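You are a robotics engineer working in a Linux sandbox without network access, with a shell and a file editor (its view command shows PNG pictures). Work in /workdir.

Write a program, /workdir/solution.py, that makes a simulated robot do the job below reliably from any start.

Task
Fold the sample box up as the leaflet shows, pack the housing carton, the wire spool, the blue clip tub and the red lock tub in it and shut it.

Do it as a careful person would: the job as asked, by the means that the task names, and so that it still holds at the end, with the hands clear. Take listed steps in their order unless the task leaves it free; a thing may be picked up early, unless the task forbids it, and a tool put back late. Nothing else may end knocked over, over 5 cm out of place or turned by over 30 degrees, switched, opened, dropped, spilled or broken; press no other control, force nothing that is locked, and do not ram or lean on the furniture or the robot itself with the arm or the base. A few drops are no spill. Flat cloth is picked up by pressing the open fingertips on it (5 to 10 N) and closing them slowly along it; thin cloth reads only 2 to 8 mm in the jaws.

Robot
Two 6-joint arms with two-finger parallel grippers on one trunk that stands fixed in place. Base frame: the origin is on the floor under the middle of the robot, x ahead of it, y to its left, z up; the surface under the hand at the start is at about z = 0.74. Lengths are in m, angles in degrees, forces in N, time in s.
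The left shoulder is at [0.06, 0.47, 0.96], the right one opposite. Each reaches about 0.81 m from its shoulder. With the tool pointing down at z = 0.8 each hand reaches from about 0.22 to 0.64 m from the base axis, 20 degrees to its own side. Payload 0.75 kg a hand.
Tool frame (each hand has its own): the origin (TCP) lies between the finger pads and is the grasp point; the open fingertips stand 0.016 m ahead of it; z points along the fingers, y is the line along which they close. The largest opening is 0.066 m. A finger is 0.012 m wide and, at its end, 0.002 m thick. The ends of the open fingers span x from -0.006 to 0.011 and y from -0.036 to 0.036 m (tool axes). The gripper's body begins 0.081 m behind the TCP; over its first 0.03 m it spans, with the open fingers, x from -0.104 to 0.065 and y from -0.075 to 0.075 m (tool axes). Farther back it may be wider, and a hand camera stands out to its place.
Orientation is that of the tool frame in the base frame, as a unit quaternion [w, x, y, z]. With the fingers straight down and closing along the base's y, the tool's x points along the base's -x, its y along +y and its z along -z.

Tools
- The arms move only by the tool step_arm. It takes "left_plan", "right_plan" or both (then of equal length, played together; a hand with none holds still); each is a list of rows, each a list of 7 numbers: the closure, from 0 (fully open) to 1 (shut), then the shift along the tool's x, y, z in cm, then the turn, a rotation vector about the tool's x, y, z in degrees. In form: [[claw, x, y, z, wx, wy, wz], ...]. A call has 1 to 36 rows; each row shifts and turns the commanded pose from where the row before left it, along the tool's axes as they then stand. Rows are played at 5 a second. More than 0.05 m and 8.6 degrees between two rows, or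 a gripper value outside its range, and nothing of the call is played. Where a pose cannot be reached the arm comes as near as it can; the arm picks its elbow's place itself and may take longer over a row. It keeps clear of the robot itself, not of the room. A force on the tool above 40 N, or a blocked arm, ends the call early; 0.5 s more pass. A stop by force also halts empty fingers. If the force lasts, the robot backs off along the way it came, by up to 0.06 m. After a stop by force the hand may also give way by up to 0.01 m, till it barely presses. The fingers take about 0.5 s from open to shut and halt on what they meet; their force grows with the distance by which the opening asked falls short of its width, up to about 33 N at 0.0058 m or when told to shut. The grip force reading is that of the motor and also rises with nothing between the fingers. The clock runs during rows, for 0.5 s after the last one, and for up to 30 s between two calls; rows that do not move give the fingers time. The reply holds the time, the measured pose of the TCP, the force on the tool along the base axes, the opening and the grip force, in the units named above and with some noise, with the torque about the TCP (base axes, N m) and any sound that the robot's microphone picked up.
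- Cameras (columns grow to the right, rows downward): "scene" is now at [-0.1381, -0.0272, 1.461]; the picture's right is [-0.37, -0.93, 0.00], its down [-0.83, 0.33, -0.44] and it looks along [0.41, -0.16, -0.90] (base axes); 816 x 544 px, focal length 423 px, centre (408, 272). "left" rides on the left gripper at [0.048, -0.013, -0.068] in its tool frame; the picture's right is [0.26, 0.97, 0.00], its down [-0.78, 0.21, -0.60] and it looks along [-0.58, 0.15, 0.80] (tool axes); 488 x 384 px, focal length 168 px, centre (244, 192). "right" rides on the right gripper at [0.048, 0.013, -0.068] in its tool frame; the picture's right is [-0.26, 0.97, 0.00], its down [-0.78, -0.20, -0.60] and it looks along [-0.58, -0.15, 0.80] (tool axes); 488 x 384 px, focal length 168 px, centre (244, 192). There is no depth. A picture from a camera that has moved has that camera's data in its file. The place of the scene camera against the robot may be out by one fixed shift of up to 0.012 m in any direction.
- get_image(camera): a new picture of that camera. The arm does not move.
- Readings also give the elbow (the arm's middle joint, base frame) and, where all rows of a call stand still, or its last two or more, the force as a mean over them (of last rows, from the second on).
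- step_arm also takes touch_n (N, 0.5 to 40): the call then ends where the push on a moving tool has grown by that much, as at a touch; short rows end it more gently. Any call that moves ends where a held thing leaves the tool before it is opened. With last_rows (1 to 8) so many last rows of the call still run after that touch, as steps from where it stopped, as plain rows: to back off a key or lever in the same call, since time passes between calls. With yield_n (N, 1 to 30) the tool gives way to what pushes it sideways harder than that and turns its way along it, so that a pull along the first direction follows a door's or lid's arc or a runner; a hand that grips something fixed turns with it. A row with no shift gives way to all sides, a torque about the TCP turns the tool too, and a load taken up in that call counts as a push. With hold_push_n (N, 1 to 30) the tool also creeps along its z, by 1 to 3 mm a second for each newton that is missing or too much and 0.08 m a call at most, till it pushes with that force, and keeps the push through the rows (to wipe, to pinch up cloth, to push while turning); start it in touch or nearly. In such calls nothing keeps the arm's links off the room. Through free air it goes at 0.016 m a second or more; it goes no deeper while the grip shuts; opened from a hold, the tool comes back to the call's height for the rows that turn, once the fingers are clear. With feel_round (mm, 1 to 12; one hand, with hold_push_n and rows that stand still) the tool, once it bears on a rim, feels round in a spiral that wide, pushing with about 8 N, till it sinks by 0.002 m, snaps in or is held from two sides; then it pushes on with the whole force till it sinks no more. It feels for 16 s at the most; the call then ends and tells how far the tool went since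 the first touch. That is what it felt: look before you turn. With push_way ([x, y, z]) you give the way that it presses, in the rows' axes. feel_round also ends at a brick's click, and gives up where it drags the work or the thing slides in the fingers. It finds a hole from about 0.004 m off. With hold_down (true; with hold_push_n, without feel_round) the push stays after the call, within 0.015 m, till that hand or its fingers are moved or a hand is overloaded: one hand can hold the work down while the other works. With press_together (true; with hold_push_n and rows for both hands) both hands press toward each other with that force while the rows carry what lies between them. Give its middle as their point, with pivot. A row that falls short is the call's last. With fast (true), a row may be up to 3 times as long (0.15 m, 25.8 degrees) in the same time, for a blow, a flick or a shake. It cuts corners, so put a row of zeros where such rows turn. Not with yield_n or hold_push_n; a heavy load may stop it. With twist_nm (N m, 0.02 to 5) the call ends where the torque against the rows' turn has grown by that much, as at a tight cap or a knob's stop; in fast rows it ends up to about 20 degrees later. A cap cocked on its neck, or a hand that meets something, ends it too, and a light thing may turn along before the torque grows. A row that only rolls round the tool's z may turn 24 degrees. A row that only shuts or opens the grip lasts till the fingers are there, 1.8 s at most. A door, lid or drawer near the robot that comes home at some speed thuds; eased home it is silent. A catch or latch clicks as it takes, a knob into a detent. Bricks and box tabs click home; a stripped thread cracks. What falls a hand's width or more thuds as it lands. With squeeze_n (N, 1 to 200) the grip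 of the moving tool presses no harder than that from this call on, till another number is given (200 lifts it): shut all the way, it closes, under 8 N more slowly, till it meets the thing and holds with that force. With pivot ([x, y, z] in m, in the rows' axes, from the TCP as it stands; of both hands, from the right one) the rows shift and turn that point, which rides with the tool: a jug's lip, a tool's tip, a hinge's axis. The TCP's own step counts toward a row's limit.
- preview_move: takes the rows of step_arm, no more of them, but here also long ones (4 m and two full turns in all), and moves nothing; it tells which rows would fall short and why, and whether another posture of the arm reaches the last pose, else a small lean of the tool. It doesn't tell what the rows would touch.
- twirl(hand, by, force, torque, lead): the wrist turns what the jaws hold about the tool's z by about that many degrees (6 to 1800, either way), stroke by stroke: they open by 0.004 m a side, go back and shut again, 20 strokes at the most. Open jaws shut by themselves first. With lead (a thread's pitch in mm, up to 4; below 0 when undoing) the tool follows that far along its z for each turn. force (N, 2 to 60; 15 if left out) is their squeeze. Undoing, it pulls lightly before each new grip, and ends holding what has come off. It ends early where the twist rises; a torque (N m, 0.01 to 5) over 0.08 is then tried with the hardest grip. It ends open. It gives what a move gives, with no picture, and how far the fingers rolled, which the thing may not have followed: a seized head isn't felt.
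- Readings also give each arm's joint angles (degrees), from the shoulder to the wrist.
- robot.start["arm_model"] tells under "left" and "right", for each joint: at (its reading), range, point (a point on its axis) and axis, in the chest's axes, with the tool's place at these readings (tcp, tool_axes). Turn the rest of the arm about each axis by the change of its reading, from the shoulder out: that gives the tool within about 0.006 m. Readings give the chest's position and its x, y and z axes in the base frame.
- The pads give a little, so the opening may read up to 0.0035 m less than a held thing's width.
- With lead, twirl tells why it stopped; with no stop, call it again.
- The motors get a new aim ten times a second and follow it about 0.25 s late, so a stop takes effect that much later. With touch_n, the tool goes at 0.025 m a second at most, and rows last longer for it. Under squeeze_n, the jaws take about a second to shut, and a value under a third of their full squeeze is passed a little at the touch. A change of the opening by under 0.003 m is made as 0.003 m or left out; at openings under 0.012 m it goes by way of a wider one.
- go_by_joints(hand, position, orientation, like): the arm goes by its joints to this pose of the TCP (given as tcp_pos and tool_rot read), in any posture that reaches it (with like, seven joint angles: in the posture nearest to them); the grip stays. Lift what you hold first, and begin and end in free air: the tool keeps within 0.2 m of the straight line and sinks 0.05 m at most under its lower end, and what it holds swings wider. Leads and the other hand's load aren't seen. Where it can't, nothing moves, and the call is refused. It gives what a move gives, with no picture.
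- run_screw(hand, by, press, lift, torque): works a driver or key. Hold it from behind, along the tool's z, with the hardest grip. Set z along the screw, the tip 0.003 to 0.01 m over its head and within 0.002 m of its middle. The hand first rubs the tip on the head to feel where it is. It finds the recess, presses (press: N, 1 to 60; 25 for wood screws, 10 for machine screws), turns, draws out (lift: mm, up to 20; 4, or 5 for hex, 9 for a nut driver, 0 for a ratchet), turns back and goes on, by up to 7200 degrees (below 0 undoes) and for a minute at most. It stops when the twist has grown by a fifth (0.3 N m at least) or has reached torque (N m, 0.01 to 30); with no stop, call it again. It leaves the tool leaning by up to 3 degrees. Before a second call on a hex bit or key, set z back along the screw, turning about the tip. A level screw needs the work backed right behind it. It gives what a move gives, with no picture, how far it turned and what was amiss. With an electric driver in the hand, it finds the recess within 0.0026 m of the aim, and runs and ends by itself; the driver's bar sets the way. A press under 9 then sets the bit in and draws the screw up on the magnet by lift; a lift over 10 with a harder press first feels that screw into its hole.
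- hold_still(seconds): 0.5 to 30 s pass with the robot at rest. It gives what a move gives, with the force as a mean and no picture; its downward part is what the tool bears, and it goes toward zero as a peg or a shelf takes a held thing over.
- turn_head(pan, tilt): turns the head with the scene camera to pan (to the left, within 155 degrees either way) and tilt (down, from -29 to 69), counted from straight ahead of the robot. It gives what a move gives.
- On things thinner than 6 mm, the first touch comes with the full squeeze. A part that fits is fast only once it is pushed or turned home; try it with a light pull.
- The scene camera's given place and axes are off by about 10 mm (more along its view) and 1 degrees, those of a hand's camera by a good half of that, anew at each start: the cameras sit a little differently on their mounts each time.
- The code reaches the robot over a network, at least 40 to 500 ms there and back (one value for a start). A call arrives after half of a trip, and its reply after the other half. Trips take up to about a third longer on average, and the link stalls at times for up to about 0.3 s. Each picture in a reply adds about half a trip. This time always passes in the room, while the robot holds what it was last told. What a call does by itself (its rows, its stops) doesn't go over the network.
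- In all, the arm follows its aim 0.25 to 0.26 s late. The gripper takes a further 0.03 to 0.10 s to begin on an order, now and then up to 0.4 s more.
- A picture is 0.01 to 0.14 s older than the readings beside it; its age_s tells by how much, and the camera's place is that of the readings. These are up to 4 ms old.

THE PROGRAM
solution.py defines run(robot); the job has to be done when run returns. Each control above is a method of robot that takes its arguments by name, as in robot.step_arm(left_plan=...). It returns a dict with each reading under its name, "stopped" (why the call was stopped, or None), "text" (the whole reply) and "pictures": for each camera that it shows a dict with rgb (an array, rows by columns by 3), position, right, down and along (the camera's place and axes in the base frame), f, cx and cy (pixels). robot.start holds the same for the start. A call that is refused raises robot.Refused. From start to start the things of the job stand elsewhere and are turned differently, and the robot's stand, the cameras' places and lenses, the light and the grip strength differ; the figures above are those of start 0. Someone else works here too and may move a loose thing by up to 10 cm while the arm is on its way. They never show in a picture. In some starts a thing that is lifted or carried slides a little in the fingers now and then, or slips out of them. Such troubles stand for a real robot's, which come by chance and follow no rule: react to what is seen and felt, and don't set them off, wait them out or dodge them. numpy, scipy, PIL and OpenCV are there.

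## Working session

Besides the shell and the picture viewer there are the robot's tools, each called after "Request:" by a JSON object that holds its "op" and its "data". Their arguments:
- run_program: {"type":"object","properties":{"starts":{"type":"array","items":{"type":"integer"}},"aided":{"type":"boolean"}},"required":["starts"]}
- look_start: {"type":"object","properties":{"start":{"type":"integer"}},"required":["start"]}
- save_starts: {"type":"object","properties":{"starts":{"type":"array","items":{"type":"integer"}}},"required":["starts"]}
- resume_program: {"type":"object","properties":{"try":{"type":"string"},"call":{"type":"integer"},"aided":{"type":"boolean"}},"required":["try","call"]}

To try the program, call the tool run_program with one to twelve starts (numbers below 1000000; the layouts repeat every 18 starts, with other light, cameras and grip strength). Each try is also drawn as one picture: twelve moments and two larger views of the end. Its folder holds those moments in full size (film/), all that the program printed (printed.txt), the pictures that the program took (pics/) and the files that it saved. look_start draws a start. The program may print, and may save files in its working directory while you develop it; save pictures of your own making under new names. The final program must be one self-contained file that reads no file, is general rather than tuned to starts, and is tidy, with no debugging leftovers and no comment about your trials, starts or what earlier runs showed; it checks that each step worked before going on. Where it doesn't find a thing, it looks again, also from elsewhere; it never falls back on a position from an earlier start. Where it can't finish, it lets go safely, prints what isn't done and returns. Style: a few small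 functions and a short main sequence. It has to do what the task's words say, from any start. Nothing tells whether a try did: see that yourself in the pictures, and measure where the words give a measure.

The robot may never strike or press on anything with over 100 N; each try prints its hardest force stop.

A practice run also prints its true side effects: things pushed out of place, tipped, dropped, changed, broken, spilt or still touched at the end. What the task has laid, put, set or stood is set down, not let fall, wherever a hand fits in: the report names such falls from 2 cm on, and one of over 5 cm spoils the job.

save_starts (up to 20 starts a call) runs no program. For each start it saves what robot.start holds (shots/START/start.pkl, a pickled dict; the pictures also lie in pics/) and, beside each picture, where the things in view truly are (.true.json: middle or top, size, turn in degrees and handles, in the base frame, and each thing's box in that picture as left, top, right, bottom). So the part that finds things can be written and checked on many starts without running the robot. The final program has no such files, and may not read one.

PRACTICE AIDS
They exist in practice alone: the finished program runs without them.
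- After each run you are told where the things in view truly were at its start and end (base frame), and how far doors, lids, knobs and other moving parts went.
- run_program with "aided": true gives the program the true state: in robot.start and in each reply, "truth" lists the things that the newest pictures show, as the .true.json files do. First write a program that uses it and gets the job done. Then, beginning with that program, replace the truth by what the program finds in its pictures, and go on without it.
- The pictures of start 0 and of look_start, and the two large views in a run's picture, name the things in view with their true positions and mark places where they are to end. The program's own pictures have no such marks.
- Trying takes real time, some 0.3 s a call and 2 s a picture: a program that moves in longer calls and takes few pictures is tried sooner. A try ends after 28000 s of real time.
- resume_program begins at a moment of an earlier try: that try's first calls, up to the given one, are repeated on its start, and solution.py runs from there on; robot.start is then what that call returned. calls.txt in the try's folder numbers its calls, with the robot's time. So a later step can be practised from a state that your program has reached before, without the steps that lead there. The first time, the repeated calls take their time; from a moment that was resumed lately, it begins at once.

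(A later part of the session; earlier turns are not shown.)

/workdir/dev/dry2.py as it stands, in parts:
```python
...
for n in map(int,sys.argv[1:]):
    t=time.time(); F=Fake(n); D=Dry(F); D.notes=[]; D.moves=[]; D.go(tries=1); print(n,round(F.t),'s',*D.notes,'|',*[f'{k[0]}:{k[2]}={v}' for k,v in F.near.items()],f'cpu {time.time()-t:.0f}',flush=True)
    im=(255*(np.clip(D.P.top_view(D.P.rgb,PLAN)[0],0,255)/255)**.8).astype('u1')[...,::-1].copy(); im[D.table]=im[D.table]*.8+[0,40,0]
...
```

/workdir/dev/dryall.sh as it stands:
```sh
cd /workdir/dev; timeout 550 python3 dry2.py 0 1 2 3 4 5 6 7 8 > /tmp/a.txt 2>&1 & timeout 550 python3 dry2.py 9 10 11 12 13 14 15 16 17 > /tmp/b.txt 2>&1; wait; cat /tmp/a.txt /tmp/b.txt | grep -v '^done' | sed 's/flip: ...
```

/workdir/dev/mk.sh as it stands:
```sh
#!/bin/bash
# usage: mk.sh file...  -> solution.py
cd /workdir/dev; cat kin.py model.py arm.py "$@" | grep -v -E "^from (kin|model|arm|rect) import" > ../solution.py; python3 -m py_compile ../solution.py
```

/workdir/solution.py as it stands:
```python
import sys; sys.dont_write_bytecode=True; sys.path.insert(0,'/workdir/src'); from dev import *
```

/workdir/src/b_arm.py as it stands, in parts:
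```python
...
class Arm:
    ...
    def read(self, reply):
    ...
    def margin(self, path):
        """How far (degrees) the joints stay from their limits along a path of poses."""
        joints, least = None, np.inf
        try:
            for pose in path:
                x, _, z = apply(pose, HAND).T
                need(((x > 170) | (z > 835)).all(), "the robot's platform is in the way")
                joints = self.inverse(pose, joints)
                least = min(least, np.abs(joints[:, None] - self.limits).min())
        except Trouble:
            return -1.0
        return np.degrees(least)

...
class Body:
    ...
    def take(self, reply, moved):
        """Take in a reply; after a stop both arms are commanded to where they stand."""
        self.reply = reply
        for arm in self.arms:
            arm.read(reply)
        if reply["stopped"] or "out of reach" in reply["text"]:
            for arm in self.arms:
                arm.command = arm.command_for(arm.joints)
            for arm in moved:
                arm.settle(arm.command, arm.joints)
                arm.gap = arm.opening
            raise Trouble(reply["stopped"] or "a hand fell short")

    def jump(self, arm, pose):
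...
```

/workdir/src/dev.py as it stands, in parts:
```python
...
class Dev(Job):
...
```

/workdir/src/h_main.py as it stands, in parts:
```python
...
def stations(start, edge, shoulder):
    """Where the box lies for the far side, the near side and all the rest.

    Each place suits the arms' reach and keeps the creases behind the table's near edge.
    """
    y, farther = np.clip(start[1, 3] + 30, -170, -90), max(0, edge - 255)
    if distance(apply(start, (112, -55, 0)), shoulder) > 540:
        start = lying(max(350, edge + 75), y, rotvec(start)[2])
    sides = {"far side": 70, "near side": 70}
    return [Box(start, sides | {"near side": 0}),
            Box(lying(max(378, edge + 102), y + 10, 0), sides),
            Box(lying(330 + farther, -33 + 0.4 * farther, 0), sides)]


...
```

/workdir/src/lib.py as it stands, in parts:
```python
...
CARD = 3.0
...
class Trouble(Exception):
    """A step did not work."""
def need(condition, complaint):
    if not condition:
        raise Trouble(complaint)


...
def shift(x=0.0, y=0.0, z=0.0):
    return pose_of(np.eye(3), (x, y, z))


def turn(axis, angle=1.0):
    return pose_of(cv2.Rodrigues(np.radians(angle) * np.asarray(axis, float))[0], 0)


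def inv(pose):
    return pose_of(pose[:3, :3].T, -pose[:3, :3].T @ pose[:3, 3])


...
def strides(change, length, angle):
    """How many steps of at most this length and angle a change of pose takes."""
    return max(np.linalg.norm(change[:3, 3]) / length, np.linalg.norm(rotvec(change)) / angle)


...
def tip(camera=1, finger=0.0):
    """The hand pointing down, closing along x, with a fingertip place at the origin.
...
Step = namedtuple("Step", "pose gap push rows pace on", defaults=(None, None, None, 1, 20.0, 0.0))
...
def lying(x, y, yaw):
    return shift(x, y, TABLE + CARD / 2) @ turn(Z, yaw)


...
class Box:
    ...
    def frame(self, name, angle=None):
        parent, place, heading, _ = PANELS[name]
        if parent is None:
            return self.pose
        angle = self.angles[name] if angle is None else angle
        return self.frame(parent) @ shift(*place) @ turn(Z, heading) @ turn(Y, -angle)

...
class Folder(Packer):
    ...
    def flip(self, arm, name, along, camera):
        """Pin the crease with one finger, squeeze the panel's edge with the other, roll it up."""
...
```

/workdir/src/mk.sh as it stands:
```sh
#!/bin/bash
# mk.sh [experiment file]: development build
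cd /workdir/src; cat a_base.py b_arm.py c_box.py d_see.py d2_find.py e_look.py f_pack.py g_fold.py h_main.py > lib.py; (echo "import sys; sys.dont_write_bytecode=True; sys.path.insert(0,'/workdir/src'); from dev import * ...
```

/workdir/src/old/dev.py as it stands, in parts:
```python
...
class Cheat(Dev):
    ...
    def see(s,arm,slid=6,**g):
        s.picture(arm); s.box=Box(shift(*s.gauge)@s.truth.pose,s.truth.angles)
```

```bash
cd /workdir; cat runs/045_start17/out.txt; tail -30 runs/045_start17/calls.txt | cut -c1-250
```

```text
1 ===== 0 find the box 1
2 jump l @=405,-88,13 hc@=526,156,0 ws@=642,203,0 bct@=338,178,0 rlt@=302,339,0
4 fit scene s0.97 5.4,14.7,17.9 -0.5,-1.2,0.5
6 fit r s0.92 -7.2,9.1,-1.5 3.0,1.1,0.1
8 fit r s0.94 5.5,1.3,2.1 0.5,-0.8,1.9
10 fit r s0.93 -5.4,-6.9,-1.0 -0.3,1.1,1.1
12 fit r s0.94 -1.3,-5.1,-0.8 -0.1,0.2,0.6
14 fit r s0.91 1.0,-6.1,-0.2 0.1,0.1,0.3
16 fit r s0.94 0.7,-9.9,-1.0 -0.0,0.3,-0.0
19 fit l s0.95 -1.5,19.2,-2.8 2.4,0.4,1.5
21 fit l s0.95 1.2,-8.1,6.4 -1.3,-0.6,0.2
23 fit l s0.91 5.2,-7.7,2.0 0.1,0.3,0.0
25 fit l s0.96 -1.7,-5.4,-0.7 0.1,0.3,-0.2
27 fit l s0.95 0.6,-5.6,0.1 -0.2,0.1,-0.1
29 fit l s0.95 0.1,-6.5,0.4 -0.3,0.0,0.0
31 fingers s0.74 -1.0,-1.0,0.3,-0.4,-0.1,0.2
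31 fingers s0.90 1.5,-1.0,-0.8,0.5,-0.1,-0.5
31 left [ 0.3  0.2 -0.5  1.1 -1.4 -2.3] [-5.9  2.6  8.4  0.2 -0.9 -0.4]
31 right [ 0.6  0.3  0.  -3.5  0.4  1.5] [-1.5 -1.5 -3.8  0.2  0.4  0.6]
31 ===== 1 find the parts 54
32 fit scene s0.97 -0.9,-6.1,0.5 -0.3,0.1,-0.2
33 stations 350,-90 378,-80 330,-33
33 ===== 2 fold up the far side 54
34 fit scene s0.97 -1.2,-6.6,0.9 0.1,-0.1,0.0
34 pick l bct 339,171 -> 410,195
36 pick l -6,269,70 e 0,2,-1 g66/0 F6 
37 part bct s0.92 4.0,-5.5 
38 pick l -2,269,6 e 1,1,0 g66/0 F6 
39 pick l -3,270,4 e -0,2,-2 g41/33 F7 bct@=339,179,0
39 lean 0,0
40 move_par l 68,277,29 e -1,2,-1 g41/33 F5 bct@=406,202,25
41 move_par l 69,277,4 e 0,2,-1 g41/33 F10 bct@=407,202,0
42 move_par l 69,277,84 e 1,2,-1 g66/0 F8 
45 slide r -1,-52,71 e -0,-1,-1 g66/0 F3 
46 fit r s0.89 -0.8,-6.3,-0.1 0.1,0.2,0.0
47 slide r -12,-47,89 e -1,-0,-2 g66/0 F8 @=358,-86,16
49 fit scene s0.96 -1.4,-5.9,1.3 -0.2,-0.1,-0.9
51 fold_sid r 109,-64,43 e -1,-2,-2 g66/0 F7 
52 fit r s0.93 -1.3,-6.4,-0.0 0.1,0.2,-0.8
53 flip r 111,-65,-1 e 1,-2,-1 g55/0 F28 
54 flip r 108,-64,-2 e 1,-2,-1 g49/10 F26 @=361,-86,16
55 flip r 107,-64,4 e -1,-2,-1 g49/10 F21 fs=12
56 flip r 108,-64,7 e -4,-3,-1 g44/9 F13 fs=19 @=357,-86,15
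57 flip r 94,-65,5 e -13,-5,-7 r 0,2,-2 g0/12 F4 fs=7 @=358,-85,14
58 flip r 96,-62,49 e -1,-1,-2 g16/0 F19 
59 fit r s0.88 -2.2,-6.7,0.2 0.1,0.0,-0.8
60 flip r 107,-64,-1 e -2,-1,-1 g55/0 F25 
61 flip r 106,-64,-1 e -1,-1,-1 g51/10 F24 @=361,-85,14
62 flip r 107,-63,4 e -2,-3,-1 g48/6 F21 fs=19 @=359,-86,13
63 flip r 108,-63,7 e -4,-4,-1 g44/10 F20 fs=26 @=355,-86,12
64 flip r 105,-63,12 e -5,-4,-0 r 1,1,-2 g44/10 F11 fs=39 @=353,-85,11
65 flip r 123,-59,50 e -0,-1,-1 g60/0 F20 fs=15 @=351,-86,11
66 fit r s0.91 -1.5,-5.8,0.0 0.1,0.1,-0.1
67 flip r 109,-63,-1 e -1,-2,-1 g56/0 F24 
68 flip r 106,-63,-1 e -2,-2,-1 g49/8 F23 @=353,-85,11
69 flip r 107,-63,10 e -4,-3,-1 g43/10 F14 fs=38 @=348,-86,10
70 flip r 102,-61,17 e -3,-3,0 r 1,1,-2 g42/8 F16 fs=61 @=348,-85,9
71 flip r 117,-60,50 e -2,-2,-2 g58/0 F18 fs=29
72 fit r s0.92 -0.9,-6.3,0.2 0.1,0.1,-0.1
73 take_wal r 94,-63,22 e -4,-0,-1 g2/33 F7 fs=73 @=342,-85,9
75 roll r 68,-59,16 e -2,-1,-0 g2/33 F8 fs=136 ffe=-2 fbe=-2 @=348,-87,8
76 roll r 91,-60,24 e -0,-2,1 g2/32 F20 fs=80 @=347,-89,9
77 carry r 92,-61,23 e -1,-1,0 g2/33 F8 @=375,-75,-0
78 release r 104,-62,82 e -0,-2,0 g60/0 F12 
79 fit r s0.85 0.7,-8.0,1.0 0.1,0.2,-0.5
79 ===== 3 fold up the near side 170
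81 fit scene s0.96 1.3,-6.4,0.6 -0.3,0.0,-0.8
83 fold_sid r -111,-50,45 e -0,-0,0 g66/0 F7 
84 fit r s0.92 -0.1,-5.0,-0.2 0.2,0.2,-0.4
85 flip r -113,-50,0 e 0,0,0 g58/0 F18  right hand out of reach, approached as far as the arm can: row 8 (row 
85 TROUBLE a hand fell short move_both<move_both<move<flip
85 LET GO
86 release r -123,-57,45 e -7,-7,-15 r -2,1,-0 g60/0 F9 
87 let_go r -122,-55,113 e -5,-4,-18 r -2,1,0 g60/0 F8 
89 fit scene s0.96 1.1,-6.4,0.7 -0.4,-0.0,-0.8
91 fit r s0.96 1.1,-5.9,0.9 0.1,0.1,-0.5
93 fit scene s0.97 -0.4,-7.1,2.5 0.2,-0.3,-0.3
95 fold_sid r -113,-52,45 e -1,-1,-1 g66/0 F6 
96 fit r s0.93 -0.3,-5.6,-0.0 0.2,0.1,-0.3
97 flip r -114,-52,0 e 0,0,0 g56/0 F18  right hand out of reach, approached as far as the arm can: row 8 (row 
97 TROUBLE a hand fell short move_both<move_both<move<flip
97 LET GO
98 release r -123,-57,46 e -6,-6,-14 r -2,1,-0 g60/0 F7 
99 let_go r -123,-56,115 e -6,-4,-15 r -2,1,-0 g60/0 F9 
101 fit scene s0.97 -0.3,-7.2,2.4 0.2,-0.2,-0.3
103 fit r s0.96 1.6,-5.7,1.0 0.1,0.1,-0.6
105 fit scene s0.97 -0.3,-7.1,2.5 0.2,-0.2,-0.3
107 fold_sid r -113,-52,46 e -1,-1,-0 g66/0 F5 
108 fit r s0.92 -0.1,-5.7,-0.2 0.1,0.1,-0.4
109 flip r -114,-51,0 e 0,0,0 g58/0 F17  right hand out of reach, approached as far as the arm can: row 7 (row 
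109 TROUBLE a hand fell short move_both<move_both<move<flip
80 173.3 s go_by_joints
81 173.6 s get_image
82 177.1 s go_by_joints
83 178.3 s step_arm
84 178.5 s get_image
85 181.0 s step_arm
86 183.7 s step_arm
87 185.2 s step_arm
88 187.1 s go_by_joints
89 187.3 s get_image
90 190.0 s go_by_joints
91 190.2 s get_image
92 193.1 s go_by_joints
93 193.3 s get_image
94 196.8 s go_by_joints
95 197.9 s step_arm
96 198.1 s get_image
97 200.6 s step_arm
98 203.3 s step_arm
99 204.9 s step_arm
100 206.8 s go_by_joints
101 207.0 s get_image
102 209.7 s go_by_joints
103 209.9 s get_image
104 212.7 s go_by_joints
105 213.0 s get_image
106 216.6 s go_by_joints
107 217.7 s step_arm
108 217.9 s get_image
109 220.2 s step_arm
```

```bash
cd /workdir; ls src/old; cat dev/fake.py; cat > /tmp/e.py <<'E'
def run(robot):
    D=Dev(robot,resume='045_start17'); a=D.right
    def pv(tag,pose,gap=56):
        before=dict(vars(a))
        try:
            rows=a.rows([Step(pose,gap,pace=15)])
            r=robot.preview_move(right_plan=rows); print(tag,len(rows),r['text'][:400])
        except Trouble as e: print(tag,e)
        vars(a).update(before)
    def hand(x,z,lean,gap,along=45,camera=1,dx=0,dy=0):
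        crease = shift(dx,dy)@D.box.frame('near side', 0) @ shift(x, along, z + CARD / 2)
        return crease @ turn(Y, -lean) @ tip(camera, -gap / 2)
    pv('base',hand(-2.5,-8,-3.2,56))
    pv('dx10',hand(-2.5,-8,-3.2,56,dx=10))
    pv('dx20',hand(-2.5,-8,-3.2,56,dx=20))
    pv('dx30',hand(-2.5,-8,-3.2,56,dx=30))
    pv('dy-40',hand(-2.5,-8,-3.2,56,dy=-40))
    pv('lean0',hand(-2.5,-8,0,56))
    print(np.degrees(a.joints),np.degrees(a.limits))
E
bash src/mk.sh /tmp/e.py
```

```text
a_base.py
b_arm.py
c_box.py
d_see.py
dev.py
e1.py
e10.py
e11.py
e12.py
e13.py
e14.py
e2.py
e3.py
e4.py
e5.py
e6.py
e7.py
e8.py
e9.py
e_look.py
f_fold.py
lib.py
p1.py
t1.py
t2.py
import sys,pickle,json,numpy as np,runpy,os
sys.path.insert(0,'/workdir/dev'); sys.path.insert(0,'/workdir/src'); sys.dont_write_bytecode=True
from kin import *
import lib
HB=[((-104,-75,-150),(65,75,-81)),((-8,-20,-81),(16,20,16)),((-40,-40,-240),(40,40,-150))]
def grid(a,b): return np.stack(np.meshgrid(*[np.linspace(u,v,9) for u,v in zip(a,b)]),-1).reshape(-1,3)
HP=np.r_[grid(*HB[0]),grid(*HB[1]),grid(*HB[2])]; NB=729
def box_d(p,a,b):
    e=np.maximum(a-p,p-b); return (np.linalg.norm(np.maximum(e,0),axis=1)+np.minimum(e.max(1),0)).min()
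class Fake:
    """kinematics only; pictures are flat renderings of the program's own idea of the box"""
    class Refused(Exception): pass
    def __init__(s,n):
        s.start=pickle.load(open(f'/workdir/shots/{n}/start.pkl','rb')); d=json.load(open(f'/workdir/shots/{n}/pics/000_scene.true.json')); s.start['truth']=d if isinstance(d,list) else d['things']
        s.r=dict(s.start)|{'text':'','stopped':None}; s.K={h:Kin(s.start['arm_model'][h]) for h in ('left','right')}; s.t=0; s.near={}; s.Q={h:[] for h in s.K}
        s.mount={h:lib.inv(s.tool(h))@lib.camera_pose(s.start['pictures'][h]) for h in s.K}
    def tool(s,h): return lib.pose_of(qmat(s.r[h+'_tool_rot']),1e3*np.array(s.r[h+'_tcp_pos']))
    def put(s,h,p,R,like=None):
        q,e=s.K[h].ik(p,R,np.radians(like or s.r[h+'_joint angles'])[J6]); s.Q[h].append(np.degrees(q))
        s.r.update({h+'_tcp_pos':list(p),h+'_tool_rot':quat(R),h+'_joint angles':list(np.degrees(np.insert(q,2,0)))})
    def check(s):
        f=sys._getframe(1)
        while f.f_code.co_name in('move','move_both','jump','f','step_arm','go_by_joints'): f=f.f_back
        T={h:s.tool(h) for h in s.K}; d={}
        for a,b in(('left','right'),('right','left')):
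            p=lib.apply(T[a],HP); q=lib.apply(lib.inv(T[b]),p)
            d['hands']=min(d.get('hands',1e9),*[box_d(q,*B) for B in HB]); d['plat']=min(d.get('plat',1e9),box_d(p,(-500,-900,0),(170,900,830))); d['table']=min(d.get('table',1e9),p[:NB,2].min()-740)
        if os.environ.get('V') and d['plat']<-30: print(d,[(T[h][:3,3].round(),T[h][:3,2].round(2)) for h in T])
        for k,v in d.items():
            if v<(25 if k=='hands' else 12): key=(f.f_code.co_name,f.f_back.f_lineno,k); s.near[key]=min(s.near.get(key,1e9),round(v))
    def go_by_joints(s,hand,position,orientation,like=None): s.put(hand,np.array(position),qmat(orientation),like); s.t+=2; s.check(); return dict(s.r)
    def step_arm(s,left_plan=None,right_plan=None,**k):
        for i in range(len(left_plan or right_plan)):
            s.check()
            for h,row in [(h,pl[i]) for h,pl in (('left',left_plan),('right',right_plan)) if pl]:
                assert np.linalg.norm(row[1:4])<=5 and np.linalg.norm(row[4:])<=8.6 and 0<=row[0]<=1,row
                R=qmat(s.r[h+'_tool_rot']); s.put(h,s.r[h+'_tcp_pos']+R@row[1:4]/100,R@rv(np.radians(row[4:]))); s.r[h+'_opening']=.066*(1-row[0]) if row[0]<1 else getattr(s,'width',.045)
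        s.t+=len(left_plan or right_plan)*.2+.8; return dict(s.r)
    def get_image(s,camera):
        d=dict(s.start['pictures'][camera])
        if camera!='scene':
            C=s.tool(camera)@s.mount[camera]; d.update(position=C[:3,3]/1e3,right=C[:3,0],down=C[:3,1],along=C[:3,2])
            b=[x for x in s.r['truth'] if x['name']=='sample box'][0]; B=lib.Box(lib.lying(b['centre'][0]*1e3,b['centre'][1]*1e3,b['yaw']+180))
            v,u=np.mgrid[:384,:488]; ray=np.c_[(u.ravel()+.5-d['cx'])/d['f'],(v.ravel()+.5-d['cy'])/d['f'],np.ones(u.size)]
            m=B.covers(C[:3,3],lib.apply(C,ray*900)).any(0).reshape(384,488); d['rgb']=np.where(m[...,None],[140,113,82],[105,105,105]).astype('u1')
        return dict(pictures={camera:d},truth=s.r['truth'])
    def turn_head(s,**k): return dict(s.r)
    def hold_still(s,**k): return dict(s.r)
if __name__=='__main__':
    os.makedirs('/tmp/f',exist_ok=True); os.chdir('/tmp/f'); F=Fake(int(sys.argv[1]) if len(sys.argv)>1 else 17); runpy.run_path('/workdir/solution.py')['run'](F)
    print('ok',round(F.t),'s',F.near)
    for h,Q in F.Q.items():
        if Q: print(h,np.min(Q,0).round(),np.max(Q,0).round())
```

Request:
{"op": "resume_program", "data": {"try": "045_start17", "call": 83, "aided": true}}

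```text
start 17: the program ran to its end; ended at 180 s after 6 calls; force stops 0; side effects: none; picture: runs/046_start17/film.png
truly, at the start (base frame, m): sample box middle [0.405, -0.088, 0.741], turned -167.0 degrees; housing carton middle [0.526, 0.156, 0.751], turned 96.0 degrees; sample box inside top [0.406, -0.09, 0.743], turned -167.0 degrees; wire spool middle [0.642, 0.203, 0.751], turned 96.0 degrees; blue clip tub middle [0.338, 0.178, 0.751], turned 103.0 degrees; red lock tub middle [0.302, 0.339, 0.751], turned -3.0 degrees; sample box right side middle [0.298, -0.113, 0.741], turned to 0.0 degrees (shut 90.0, open 0.0); sample box front wall middle [0.381, 0.014, 0.741], turned to -0.0 degrees (shut 90.0, open 0.0); sample box right front ear middle [0.274, -0.009, 0.741], turned to -0.0 degrees (shut 90.0, open 0.0); sample box wall top middle [0.375, 0.041, 0.741], turned to -0.0 degrees (shut 90.0, open 0.0); sample box inner wall middle [0.369, 0.066, 0.741], turned to 0.0 degrees (shut 90.0, open 0.0); sample box back wall middle [0.43, -0.19, 0.741], turned to -0.0 degrees (shut 90.0, open 0.0); sample box right back ear middle [0.323, -0.215, 0.741], turned to 0.0 degrees (shut 90.0, open 0.0); sample box left side middle [0.513, -0.063, 0.741], turned to 0.0 degrees (shut 90.0, open 0.0); sample box left front ear middle [0.488, 0.042, 0.741], turned to -0.0 degrees (shut 90.0, open 0.0); black lead plug middle [0.467, 0.406, 0.746], turned -90.0 degrees
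truly, at the end (base frame, m): sample box middle [0.375, -0.075, 0.741], turned 180.0 degrees; housing carton middle [0.526, 0.156, 0.751], turned 96.0 degrees; sample box inside top [0.375, -0.077, 0.743], turned 180.0 degrees; wire spool middle [0.642, 0.203, 0.751], turned 96.0 degrees; blue clip tub middle [0.407, 0.202, 0.751], turned 111.0 degrees; red lock tub middle [0.302, 0.339, 0.751], turned -3.0 degrees; sample box right side middle [0.265, -0.075, 0.742], turned to 0.4 degrees (shut 90.0, open 0.0); sample box right back ear middle [0.265, -0.179, 0.742], turned to 0.8 degrees (shut 90.0, open 0.0); sample box back wall middle [0.375, -0.18, 0.742], turned to 0.0 degrees (shut 90.0, open 0.0); sample box right front ear middle [0.266, 0.033, 0.742], turned to 0.4 degrees (shut 90.0, open 0.0); sample box right lid wing middle [0.275, -0.283, 0.742], turned to 0.3 degrees (shut 90.0, open 0.0); sample box front wall middle [0.376, 0.03, 0.742], turned to 0.4 degrees (shut 90.0, open 0.0); sample box lid middle [0.375, -0.28, 0.742], turned to -0.1 degrees (shut 90.0, open 0.0); sample box left side middle [0.466, -0.075, 0.765], turned to 79.5 degrees (shut 90.0, open 0.0); sample box left back ear middle [0.466, -0.18, 0.764], turned to -1.3 degrees (shut 90.0, open 0.0); sample box wall top middle [0.376, 0.057, 0.742], turned to -0.0 degrees (shut 90.0, open 0.0)
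truly, parts that move: sample box right side turns from 90 (shut) to 0 (open) degrees: 0 at the start, 0 to 0.4 on the way, 0.4 at the end; sample box front wall turns from 90 (shut) to 0 (open) degrees: -0 at the start, -0 to 0.5 on the way, 0.4 at the end; sample box right front ear turns from 90 (shut) to 0 (open) degrees: -0 at the start, -0 to 0.4 on the way, 0.4 at the end; sample box wall top turns from 90 (shut) to 0 (open) degrees: -0 at the start, -0 to -0 on the way, -0 at the end; sample box inner wall turns from 90 (shut) to 0 (open) degrees: 0 at the start, 0 to 0 on the way, 0 at the end; sample box back wall turns from 90 (shut) to 0 (open) degrees: -0 at the start, -0 to 0.3 on the way, 0 at the end; sample box right back ear turns from 90 (shut) to 0 (open) degrees: 0 at the start, 0 to 0.8 on the way, 0.8 at the end; sample box left side turns from 90 (shut) to 0 (open) degrees: 0 at the start, 0 to 135.9 on the way, 79.5 at the end
base 4 every row is in reach
dx10 4 every row is in reach
dx20 4 every row is in reach
dx30 5 every row is in reach
dy-40 5 every row is in reach
lean0 4 every row is in reach
[ 59.   25.2 107.    3.6  47.2 -31.1] [[-175.  175.]
 [-104.   70.]
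 [   2.  178.]
 [-175.  175.]
 [-105.  126.]
 [-175.  175.]]
```

```bash
cd /workdir; grep -n "near side" src/old/e*.py | head -20; cat > /tmp/e.py <<'E'
def run(robot):
    D=Dev(robot,resume='045_start17'); a=D.right
    def pv(tag,pose,gap=56,push=20):
        before=dict(vars(a))
        try:
            rows=a.rows([Step(pose,gap,pace=15),Step(push=push,on=-11,rows=8)])
            r=robot.preview_move(right_plan=rows); print(tag,len(rows),a.command[:3,3],r['text'][:330])
        except Trouble as e: print(tag,e)
        vars(a).update(before)
    def hand(x,z,lean,gap,along=45,camera=1,dx=0,dy=0):
        crease = shift(dx,dy)@D.box.frame('near side', 0) @ shift(x, along, z + CARD / 2)
        return crease @ turn(Y, -lean) @ tip(camera, -gap / 2)
    pv('base',hand(-2.5,0,-3.2,56))
    pv('dx10',hand(-2.5,0,-3.2,56,dx=10))
    pv('dx20',hand(-2.5,0,-3.2,56,dx=20))
    pv('dx30',hand(-2.5,0,-3.2,56,dx=30))
    pv('dy-40',hand(-2.5,0,-3.2,56,dy=-40))
    pv('dy-80',hand(-2.5,0,-3.2,56,dy=-80))
    pv('cam-1',hand(-2.5,0,-3.2,56,camera=-1))
E
bash src/mk.sh /tmp/e.py
```

```text
src/old/e1.py:10:    g=F.fold_side('near side',45,1)
src/old/e10.py:5:    F.fold_side('near side',45,1); F.carry(R,lying(322,-33,0)); F.release(R); F.see(R,**{'near side':(80,95)})
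src/old/e5.py:7:    g=F.fold_side('near side',45,1)
src/old/e5.py:8:    F.move(R,Step(gap=30,rows=2),Step(g@shift(z=-60))); F.see(R,**{'near side':(65,80)})
src/old/e7.py:4:    F.move(R,Step(g,pace=12),Step(gap=30,rows=2),Step(g@shift(z=-60))); F.box=Box(goal,F.box.angles|{'near side':79})
src/old/e9.py:2:    F=Dev(robot,'036'); R,L=F.right,F.left; F.box=F.box.bent(front=90,top=90,inner=90,**{'far side':90,'near side':90})
```

Request:
{"op": "resume_program", "data": {"try": "045_start17", "call": 83}}

```text
start 17: the program ran to its end; ended at 180 s after 6 calls; force stops 0; side effects: none; picture: runs/047_start17/film.png
truly, at the start (base frame, m): sample box middle [0.405, -0.088, 0.741], turned -167.0 degrees; housing carton middle [0.526, 0.156, 0.751], turned 96.0 degrees; sample box inside top [0.406, -0.09, 0.743], turned -167.0 degrees; wire spool middle [0.642, 0.203, 0.751], turned 96.0 degrees; blue clip tub middle [0.338, 0.178, 0.751], turned 103.0 degrees; red lock tub middle [0.302, 0.339, 0.751], turned -3.0 degrees; sample box right side middle [0.298, -0.113, 0.741], turned to 0.0 degrees (shut 90.0, open 0.0); sample box front wall middle [0.381, 0.014, 0.741], turned to -0.0 degrees (shut 90.0, open 0.0); sample box right front ear middle [0.274, -0.009, 0.741], turned to -0.0 degrees (shut 90.0, open 0.0); sample box wall top middle [0.375, 0.041, 0.741], turned to -0.0 degrees (shut 90.0, open 0.0); sample box inner wall middle [0.369, 0.066, 0.741], turned to 0.0 degrees (shut 90.0, open 0.0); sample box back wall middle [0.43, -0.19, 0.741], turned to -0.0 degrees (shut 90.0, open 0.0); sample box right back ear middle [0.323, -0.215, 0.741], turned to 0.0 degrees (shut 90.0, open 0.0); sample box left side middle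 [0.513, -0.063, 0.741], turned to 0.0 degrees (shut 90.0, open 0.0); sample box left front ear middle [0.488, 0.042, 0.741], turned to -0.0 degrees (shut 90.0, open 0.0); black lead plug middle [0.467, 0.406, 0.746], turned -90.0 degrees
truly, at the end (base frame, m): sample box middle [0.375, -0.075, 0.741], turned 180.0 degrees; housing carton middle [0.526, 0.156, 0.751], turned 96.0 degrees; wire spool middle [0.642, 0.203, 0.751], turned 96.0 degrees; blue clip tub middle [0.407, 0.202, 0.751], turned 111.0 degrees; red lock tub middle [0.302, 0.339, 0.751], turned -3.0 degrees; sample box right side middle [0.265, -0.075, 0.742], turned to 0.4 degrees (shut 90.0, open 0.0); sample box right back ear middle [0.265, -0.179, 0.742], turned to 0.8 degrees (shut 90.0, open 0.0); sample box back wall middle [0.375, -0.18, 0.742], turned to 0.0 degrees (shut 90.0, open 0.0); sample box right front ear middle [0.266, 0.033, 0.742], turned to 0.4 degrees (shut 90.0, open 0.0); sample box right lid wing middle [0.275, -0.283, 0.742], turned to 0.3 degrees (shut 90.0, open 0.0); sample box front wall middle [0.376, 0.03, 0.742], turned to 0.4 degrees (shut 90.0, open 0.0); sample box lid middle [0.375, -0.28, 0.742], turned to -0.1 degrees (shut 90.0, open 0.0); sample box left side middle [0.466, -0.075, 0.765], turned to 79.5 degrees (shut 90.0, open 0.0); sample box left back ear middle [0.466, -0.18, 0.764], turned to -1.3 degrees (shut 90.0, open 0.0); sample box wall top middle [0.376, 0.057, 0.742], turned to -0.0 degrees (shut 90.0, open 0.0); sample box inner wall middle [0.376, 0.084, 0.742], turned to -0.0 degrees (shut 90.0, open 0.0)
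truly, parts that move: sample box right side turns from 90 (shut) to 0 (open) degrees: 0 at the start, 0 to 0.4 on the way, 0.4 at the end; sample box front wall turns from 90 (shut) to 0 (open) degrees: -0 at the start, -0 to 0.4 on the way, 0.4 at the end; sample box right front ear turns from 90 (shut) to 0 (open) degrees: -0 at the start, -0 to 0.4 on the way, 0.4 at the end; sample box wall top turns from 90 (shut) to 0 (open) degrees: -0 at the start, -0 to -0 on the way, -0 at the end; sample box inner wall turns from 90 (shut) to 0 (open) degrees: 0 at the start, 0 to 0 on the way, -0 at the end; sample box back wall turns from 90 (shut) to 0 (open) degrees: -0 at the start, -0 to -0 on the way, 0 at the end; sample box right back ear turns from 90 (shut) to 0 (open) degrees: 0 at the start, 0 to 0.8 on the way, 0.8 at the end; sample box left side turns from 90 (shut) to 0 (open) degrees: 0 at the start, 0 to 79.5 on the way, 79.5 at the end
base 12 [ 250.5 -130.3  743.9] every row is in reach
dx10 12 [ 260.2 -130.1  743.5] every row is in reach
dx20 12 [ 275.9 -125.1  746.3] every row is in reach
dx30 12 [ 285.6 -125.1  746. ] every row is in reach
dy-40 13 [ 253.  -170.8  746. ] every row is in reach
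dy-80 15 [ 256.7 -205.2  757.2] every row is in reach
cam-1 the right hand cannot reach [ 263. -127.  765.]
```

```bash
cd /workdir; grep -n "reach" src/old/b_arm.py src/old/dev.py; grep -h "out of reach" runs/*/out.txt runs/*/printed.txt | cut -c1-330 | head; cat src/old/e10.py | head -8; cat > /tmp/e.py <<'E'
def run(robot):
    D=Dev(robot,resume='045_start17'); a=D.right
    D.see(a)
    try: D.flip(a,'near side',45,1)
    except Trouble: print(D.reply['text'])
E
bash src/mk.sh /tmp/e.py
```

```text
src/old/b_arm.py:74:            raise Trouble(f"the {self.name} hand cannot reach {pose[:3, 3].round()}")
src/old/b_arm.py:163:            if self.reply["stopped"] or "out of reach" in self.reply["text"]:
src/old/dev.py:49:        ex=[l for l in s.reply['text'].split('\n') if any(w in l for w in('sound','click','thud','hear','stopped in','out of reach'))]
16 around r -143.2 -29.4 34.2 | e -5.2 0.6 31.7 | op 9.1 0 386,-112,2,16,0 {fearR:0.5,front:0.6} F [8 6 2]  ["right hand out of reach, approached as far as the arm canrow 6 (row 6: the arm would meet the robot's body; short by 0.01 m and 0.0 degrees)"]
126 fold_ear r -97,-119,56 e -6,-1,34 g40/0 F5  right hand out of reach, approached as far as the arm can: row 2 (row 
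71 flip r -112,-53,39 e 1,-3,39 r -0,3,0 g63/0 F7  right hand out of reach, approached as far as the arm can: row 2 (row 
85 flip r -113,-50,0 e 0,0,0 g58/0 F18  right hand out of reach, approached as far as the arm can: row 8 (row 
97 flip r -114,-52,0 e 0,0,0 g56/0 F18  right hand out of reach, approached as far as the arm can: row 8 (row 
109 flip r -114,-51,0 e 0,0,0 g58/0 F17  right hand out of reach, approached as far as the arm can: row 7 (row 
def run(robot):
    F=Dev(robot,'021_start17'); R,L=F.right,F.left
    F.quick(L,'blue clip tub',(450,260)); F.park(L)
    F.fold_side('far side',-55,-1); F.carry(R,lying(365,-90,0)); F.release(R); F.see(R,**{'far side':(80,95)})
    F.fold_side('near side',45,1); F.carry(R,lying(322,-33,0)); F.release(R); F.see(R,**{'near side':(80,95)})
    F.pin(R,-200)
    F.fold_ear(L,'far front ear'); F.fold_ear(L,'near front ear')
    F.unpin(R); F.pin(L,160)
```

Request:
{"op": "resume_program", "data": {"try": "045_start17", "call": 83}}

```text
start 17: the program ran to its end; ended at 181 s after 2 calls; force stops 0; side effects: none; picture: runs/048_start17/film.png
truly, at the start (base frame, m): sample box middle [0.405, -0.088, 0.741], turned -167.0 degrees; housing carton middle [0.526, 0.156, 0.751], turned 96.0 degrees; sample box inside top [0.406, -0.09, 0.743], turned -167.0 degrees; wire spool middle [0.642, 0.203, 0.751], turned 96.0 degrees; blue clip tub middle [0.338, 0.178, 0.751], turned 103.0 degrees; red lock tub middle [0.302, 0.339, 0.751], turned -3.0 degrees; sample box right side middle [0.298, -0.113, 0.741], turned to 0.0 degrees (shut 90.0, open 0.0); sample box front wall middle [0.381, 0.014, 0.741], turned to -0.0 degrees (shut 90.0, open 0.0); sample box right front ear middle [0.274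, -0.009, 0.741], turned to -0.0 degrees (shut 90.0, open 0.0); sample box wall top middle [0.375, 0.041, 0.741], turned to -0.0 degrees (shut 90.0, open 0.0); sample box inner wall middle [0.369, 0.066, 0.741], turned to 0.0 degrees (shut 90.0, open 0.0); sample box back wall middle [0.43, -0.19, 0.741], turned to -0.0 degrees (shut 90.0, open 0.0); sample box right back ear middle [0.323, -0.215, 0.741], turned to 0.0 degrees (shut 90.0, open 0.0); sample box left side middle [0.513, -0.063, 0.741], turned to 0.0 degrees (shut 90.0, open 0.0); sample box left front ear middle [0.488, 0.042, 0.741], turned to -0.0 degrees (shut 90.0, open 0.0); black lead plug middle [0.467, 0.406, 0.746], turned -90.0 degrees
truly, at the end (base frame, m): sample box middle [0.375, -0.075, 0.741], turned 180.0 degrees; housing carton middle [0.526, 0.156, 0.751], turned 96.0 degrees; sample box inside top [0.375, -0.077, 0.743], turned 180.0 degrees; wire spool middle [0.642, 0.203, 0.751], turned 96.0 degrees; blue clip tub middle [0.407, 0.202, 0.751], turned 111.0 degrees; red lock tub middle [0.302, 0.339, 0.751], turned -3.0 degrees; sample box right side middle [0.265, -0.075, 0.742], turned to 0.4 degrees (shut 90.0, open 0.0); sample box right back ear middle [0.265, -0.179, 0.742], turned to 0.8 degrees (shut 90.0, open 0.0); sample box back wall middle [0.375, -0.18, 0.742], turned to 0.0 degrees (shut 90.0, open 0.0); sample box right front ear middle [0.266, 0.033, 0.742], turned to 0.4 degrees (shut 90.0, open 0.0); sample box right lid wing middle [0.275, -0.283, 0.742], turned to 0.3 degrees (shut 90.0, open 0.0); sample box front wall middle [0.376, 0.03, 0.742], turned to 0.4 degrees (shut 90.0, open 0.0); sample box lid middle [0.375, -0.28, 0.742], turned to -0.0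 degrees (shut 90.0, open 0.0); sample box wall top middle [0.376, 0.057, 0.742], turned to -0.0 degrees (shut 90.0, open 0.0); sample box left side middle [0.466, -0.075, 0.765], turned to 79.5 degrees (shut 90.0, open 0.0); sample box left back ear middle [0.466, -0.18, 0.764], turned to -1.3 degrees (shut 90.0, open 0.0)
truly, parts that move: sample box right side turns from 90 (shut) to 0 (open) degrees: 0 at the start, 0 to 0.4 on the way, 0.4 at the end; sample box front wall turns from 90 (shut) to 0 (open) degrees: -0 at the start, -0 to 0.4 on the way, 0.4 at the end; sample box right front ear turns from 90 (shut) to 0 (open) degrees: -0 at the start, -0 to 0.4 on the way, 0.4 at the end; sample box wall top turns from 90 (shut) to 0 (open) degrees: -0 at the start, -0 to -0 on the way, -0 at the end; sample box inner wall turns from 90 (shut) to 0 (open) degrees: 0 at the start, 0 to 0 on the way, 0 at the end; sample box back wall turns from 90 (shut) to 0 (open) degrees: -0 at the start, -0 to -0 on the way, 0 at the end; sample box right back ear turns from 90 (shut) to 0 (open) degrees: 0 at the start, 0 to 0.8 on the way, 0.8 at the end; sample box left side turns from 90 (shut) to 0 (open) degrees: 0 at the start, 0 to 79.5 on the way, 79.5 at the end
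time: 181.0
left_tcp_pos: [0.2276, 0.4268, 1.075]
left_tool_rot: [-0.009, -0.023, 1.0, 0.015]
left_contact_force: [0.8, -1.0, -0.3]
left_moment: [0.0, -0.02, -0.02]
left_opening: 0.0658
left_grasp_force: 0.1
left_joint angles: [16.0, -34.3, 0.0, 117.9, -1.3, 97.9, 18.4]
left_elbow: [-0.055, 0.5028, 1.241]
right_tcp_pos: [0.2589, -0.1185, 0.76]
right_tool_rot: [0.017, -0.693, 0.721, 0.003]
right_contact_force: [2.5, 2.0, 16.2]
right_moment: [0.01, 0.44, 0.14]
right_opening: 0.0574
right_grasp_force: 0.0
right_joint angles: [60.6, 30.4, 0.0, 109.3, -0.4, 38.3, -26.8]
right_elbow: [0.1601, -0.293, 1.1891]
right hand out of reach, approached as far as the arm can: row 8 (row 8: the arm would meet the robot's body; short by 0.011 m and 2.0 degrees)
right joints allow a turn about the tool's z of: [0.0, 0.0]
chest position: [-0.0002, 0.0001, 0.96]
chest axes: [[1.0, 0.0, 0.0001], [0.0, 1.0, -0.0001], [-0.0001, 0.0001, 1.0]]
head pan, tilt: [0.0, 58.0]
```

```bash
cd /workdir; sed -i 's/(170,900,830)/(175,900,845)/; s/(25 if k==.hands. else 12)/(25 if k=="hands" else 20)/' dev/fake.py; sed -i 's/lying(max(378, edge + 102), y + 10, 0)/lying(max(398, edge + 102), y + 10, 0)/' src/h_main.py; bash src/mk.sh; cd dev; sed -i 's/{k\[0\]}:{k\[2\]}={v}/{k[0]}@{k[1]}:{k[2]}={v}/' dry2.py; python3 dry2.py 17 10 | grep -v ^done
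```

```text
17 644 s lbct0 lws22 lhc12 lbct0 lrlt0 | calibrate@1583:plat=15 take_wall@1244:plat=15 calibrate@1589:plat=11 grasp@1277:plat=13 roll@1278:plat=13 roll@1278:hands=19 grasp@1151:plat=15 lift_front@1345:plat=4 lift_front@1345:hands=22 release@1317:plat=4 stroke@1333:hands=14 unpin@1338:hands=9 cpu 11
10 667 s lws0 lrlt0 lbct0 lhc12 lrlt12 lws0 lbct0 | calibrate@1583:plat=-2 pick@29:plat=0 move_part@1068:plat=0 roll@1245:plat=-3 take_wall@1244:plat=15 calibrate@1589:plat=11 grasp@1277:plat=13 roll@1278:plat=13 roll@1278:hands=19 grasp@1151:plat=15 lift_front@1345:plat=4 lift_front@1345:hands=22 release@1317:plat=4 stroke@1333:hands=14 unpin@1338:hands=9 cpu 11
```

```bash
cd /workdir; python3 - <<'E'
p='src/b_arm.py'; s=open(p).read()
s=s.replace('''        if reply["stopped"] or "out of reach" in reply["text"]:
''','''        if reply["stopped"]:
''')
s=s.replace('''            raise Trouble(reply["stopped"] or "a hand fell short")
''','''            raise Trouble(reply["stopped"])
        if "out of reach" in reply["text"]:
            need(all(strides(inv(arm.aim) @ arm.pose, 12, 8) < 1 for arm in moved), "a hand fell short")
''')
s=s.replace("((x > 170) | (z > 835))","((x > 178) | (z > 848))")
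open(p,'w').write(s)
p='src/h_main.py'; s=open(p).read()
s=s.replace("max(0, edge - 255)","max(0, edge - 263)").replace("lying(330 + farther, -33 + 0.4 * farther, 0)","lying(338 + farther, -30 + 0.4 * farther, 0)")
open(p,'w').write(s)
E
bash src/mk.sh; bash dev/dryall.sh | sed 's/[a-z_]*@[0-9]*:plat=1[0-9]//g; s/[a-z_]*@[0-9]*:hands=[12][0-9]//g'
```

```text
0 700 s lrlt0 lhc12 lws12 rbct30 lbct30 lbct12 lws12 lhc12 lrlt0 | calibrate@1585:hands=1         lift_front@1347:plat=4  release@1319:plat=4   cpu 16
1 648 s lws0 lbct0 lrlt22 lws12 lhc0 lbct0 |  pick@29:plat=5 move_part@1070:plat=5       lift_front@1347:plat=4  release@1319:plat=4   cpu 13
2 743 s lviews5 lbct0 lhc12 lws30 rrlt30 lrlt30 lws30 lws22 lrlt30 lrlt12 lhc12 lbct0 |      cpu 19
3 648 s lhc0 lbct0 lws22 lhc12 lbct0 lrlt0 |        lift_front@1347:plat=4  release@1319:plat=4   cpu 13
4 631 s lhc0 lbct12 lrlt12 lhc0 lws0 | calibrate@1585:plat=20       lift_front@1347:plat=4  release@1319:plat=4   cpu 12
5 666 s lws0 lbct0 lrlt0 lbct12 lhc12 lws0 lrlt0 |           lift_front@1347:plat=4  release@1319:plat=4   cpu 13
6 659 s lrlt0 lws12 lbct12 lhc12 lws0 lrlt0 |        lift_front@1347:plat=4  release@1319:plat=4   cpu 13
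7 701 s lrlt0 lws0 rhc0 lhc0 lbct12 lws12 lrlt0 lhc0 |        lift_front@1347:plat=4  release@1319:plat=4   cpu 14
8 624 s lrlt22 lbct12 lws0 lhc0 |       lift_front@1347:plat=4  release@1319:plat=4   cpu 13
9 665 s lviews5 lbct0 lhc0 lws37 lws22 lrlt12 lhc0 lbct0 |        lift_front@1347:plat=4  release@1319:plat=4   cpu 13
10 666 s lws0 lrlt0 lbct0 lhc12 lrlt12 lws0 lbct0 | calibrate@1585:plat=-2 pick@29:plat=8 move_part@1070:plat=8 roll@1247:plat=-3       lift_front@1347:plat=4  release@1319:plat=4   cpu 12
99 fold up the far side : the parts could not be cleared away
failed 2 enough
11 222 s lws0 lbct12 lrlt0 lrlt0 lrlt0 lrlt0 lrlt0 lrlt0 lrlt0 lrlt0 lrlt0 lrlt0 |  pick@29:plat=8 move_part@1070:plat=8 cpu 5
12 658 s lrlt0 lbct0 lws12 lhc12 lbct0 lrlt0 |          lift_front@1347:plat=4  release@1319:plat=4   cpu 12
13 680 s lrlt0 lhc0 lws0 lbct12 lbct12 lws12 lrlt0 lhc0 |           lift_front@1347:plat=4  release@1319:plat=4   cpu 13
14 664 s lrlt0 lbct0 lws22 lws22 lhc12 lrlt0 lbct0 |  pick@29:plat=6 move_part@1070:plat=6        lift_front@1347:plat=4  release@1319:plat=4   cpu 14
15 614 s lws12 lrlt12 lbct0 lhc0 |        lift_front@1347:plat=4  release@1319:plat=4   cpu 12
16 702 s lhc0 lws12 rbct37 lrlt30 lrlt12 lbct30 lbct12 lws12 lhc0 |          lift_front@1347:plat=4  release@1319:plat=4   cpu 21
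17 643 s lbct0 lws22 lhc12 lbct0 lrlt0 |        lift_front@1347:plat=4  release@1319:plat=4   cpu 12
```

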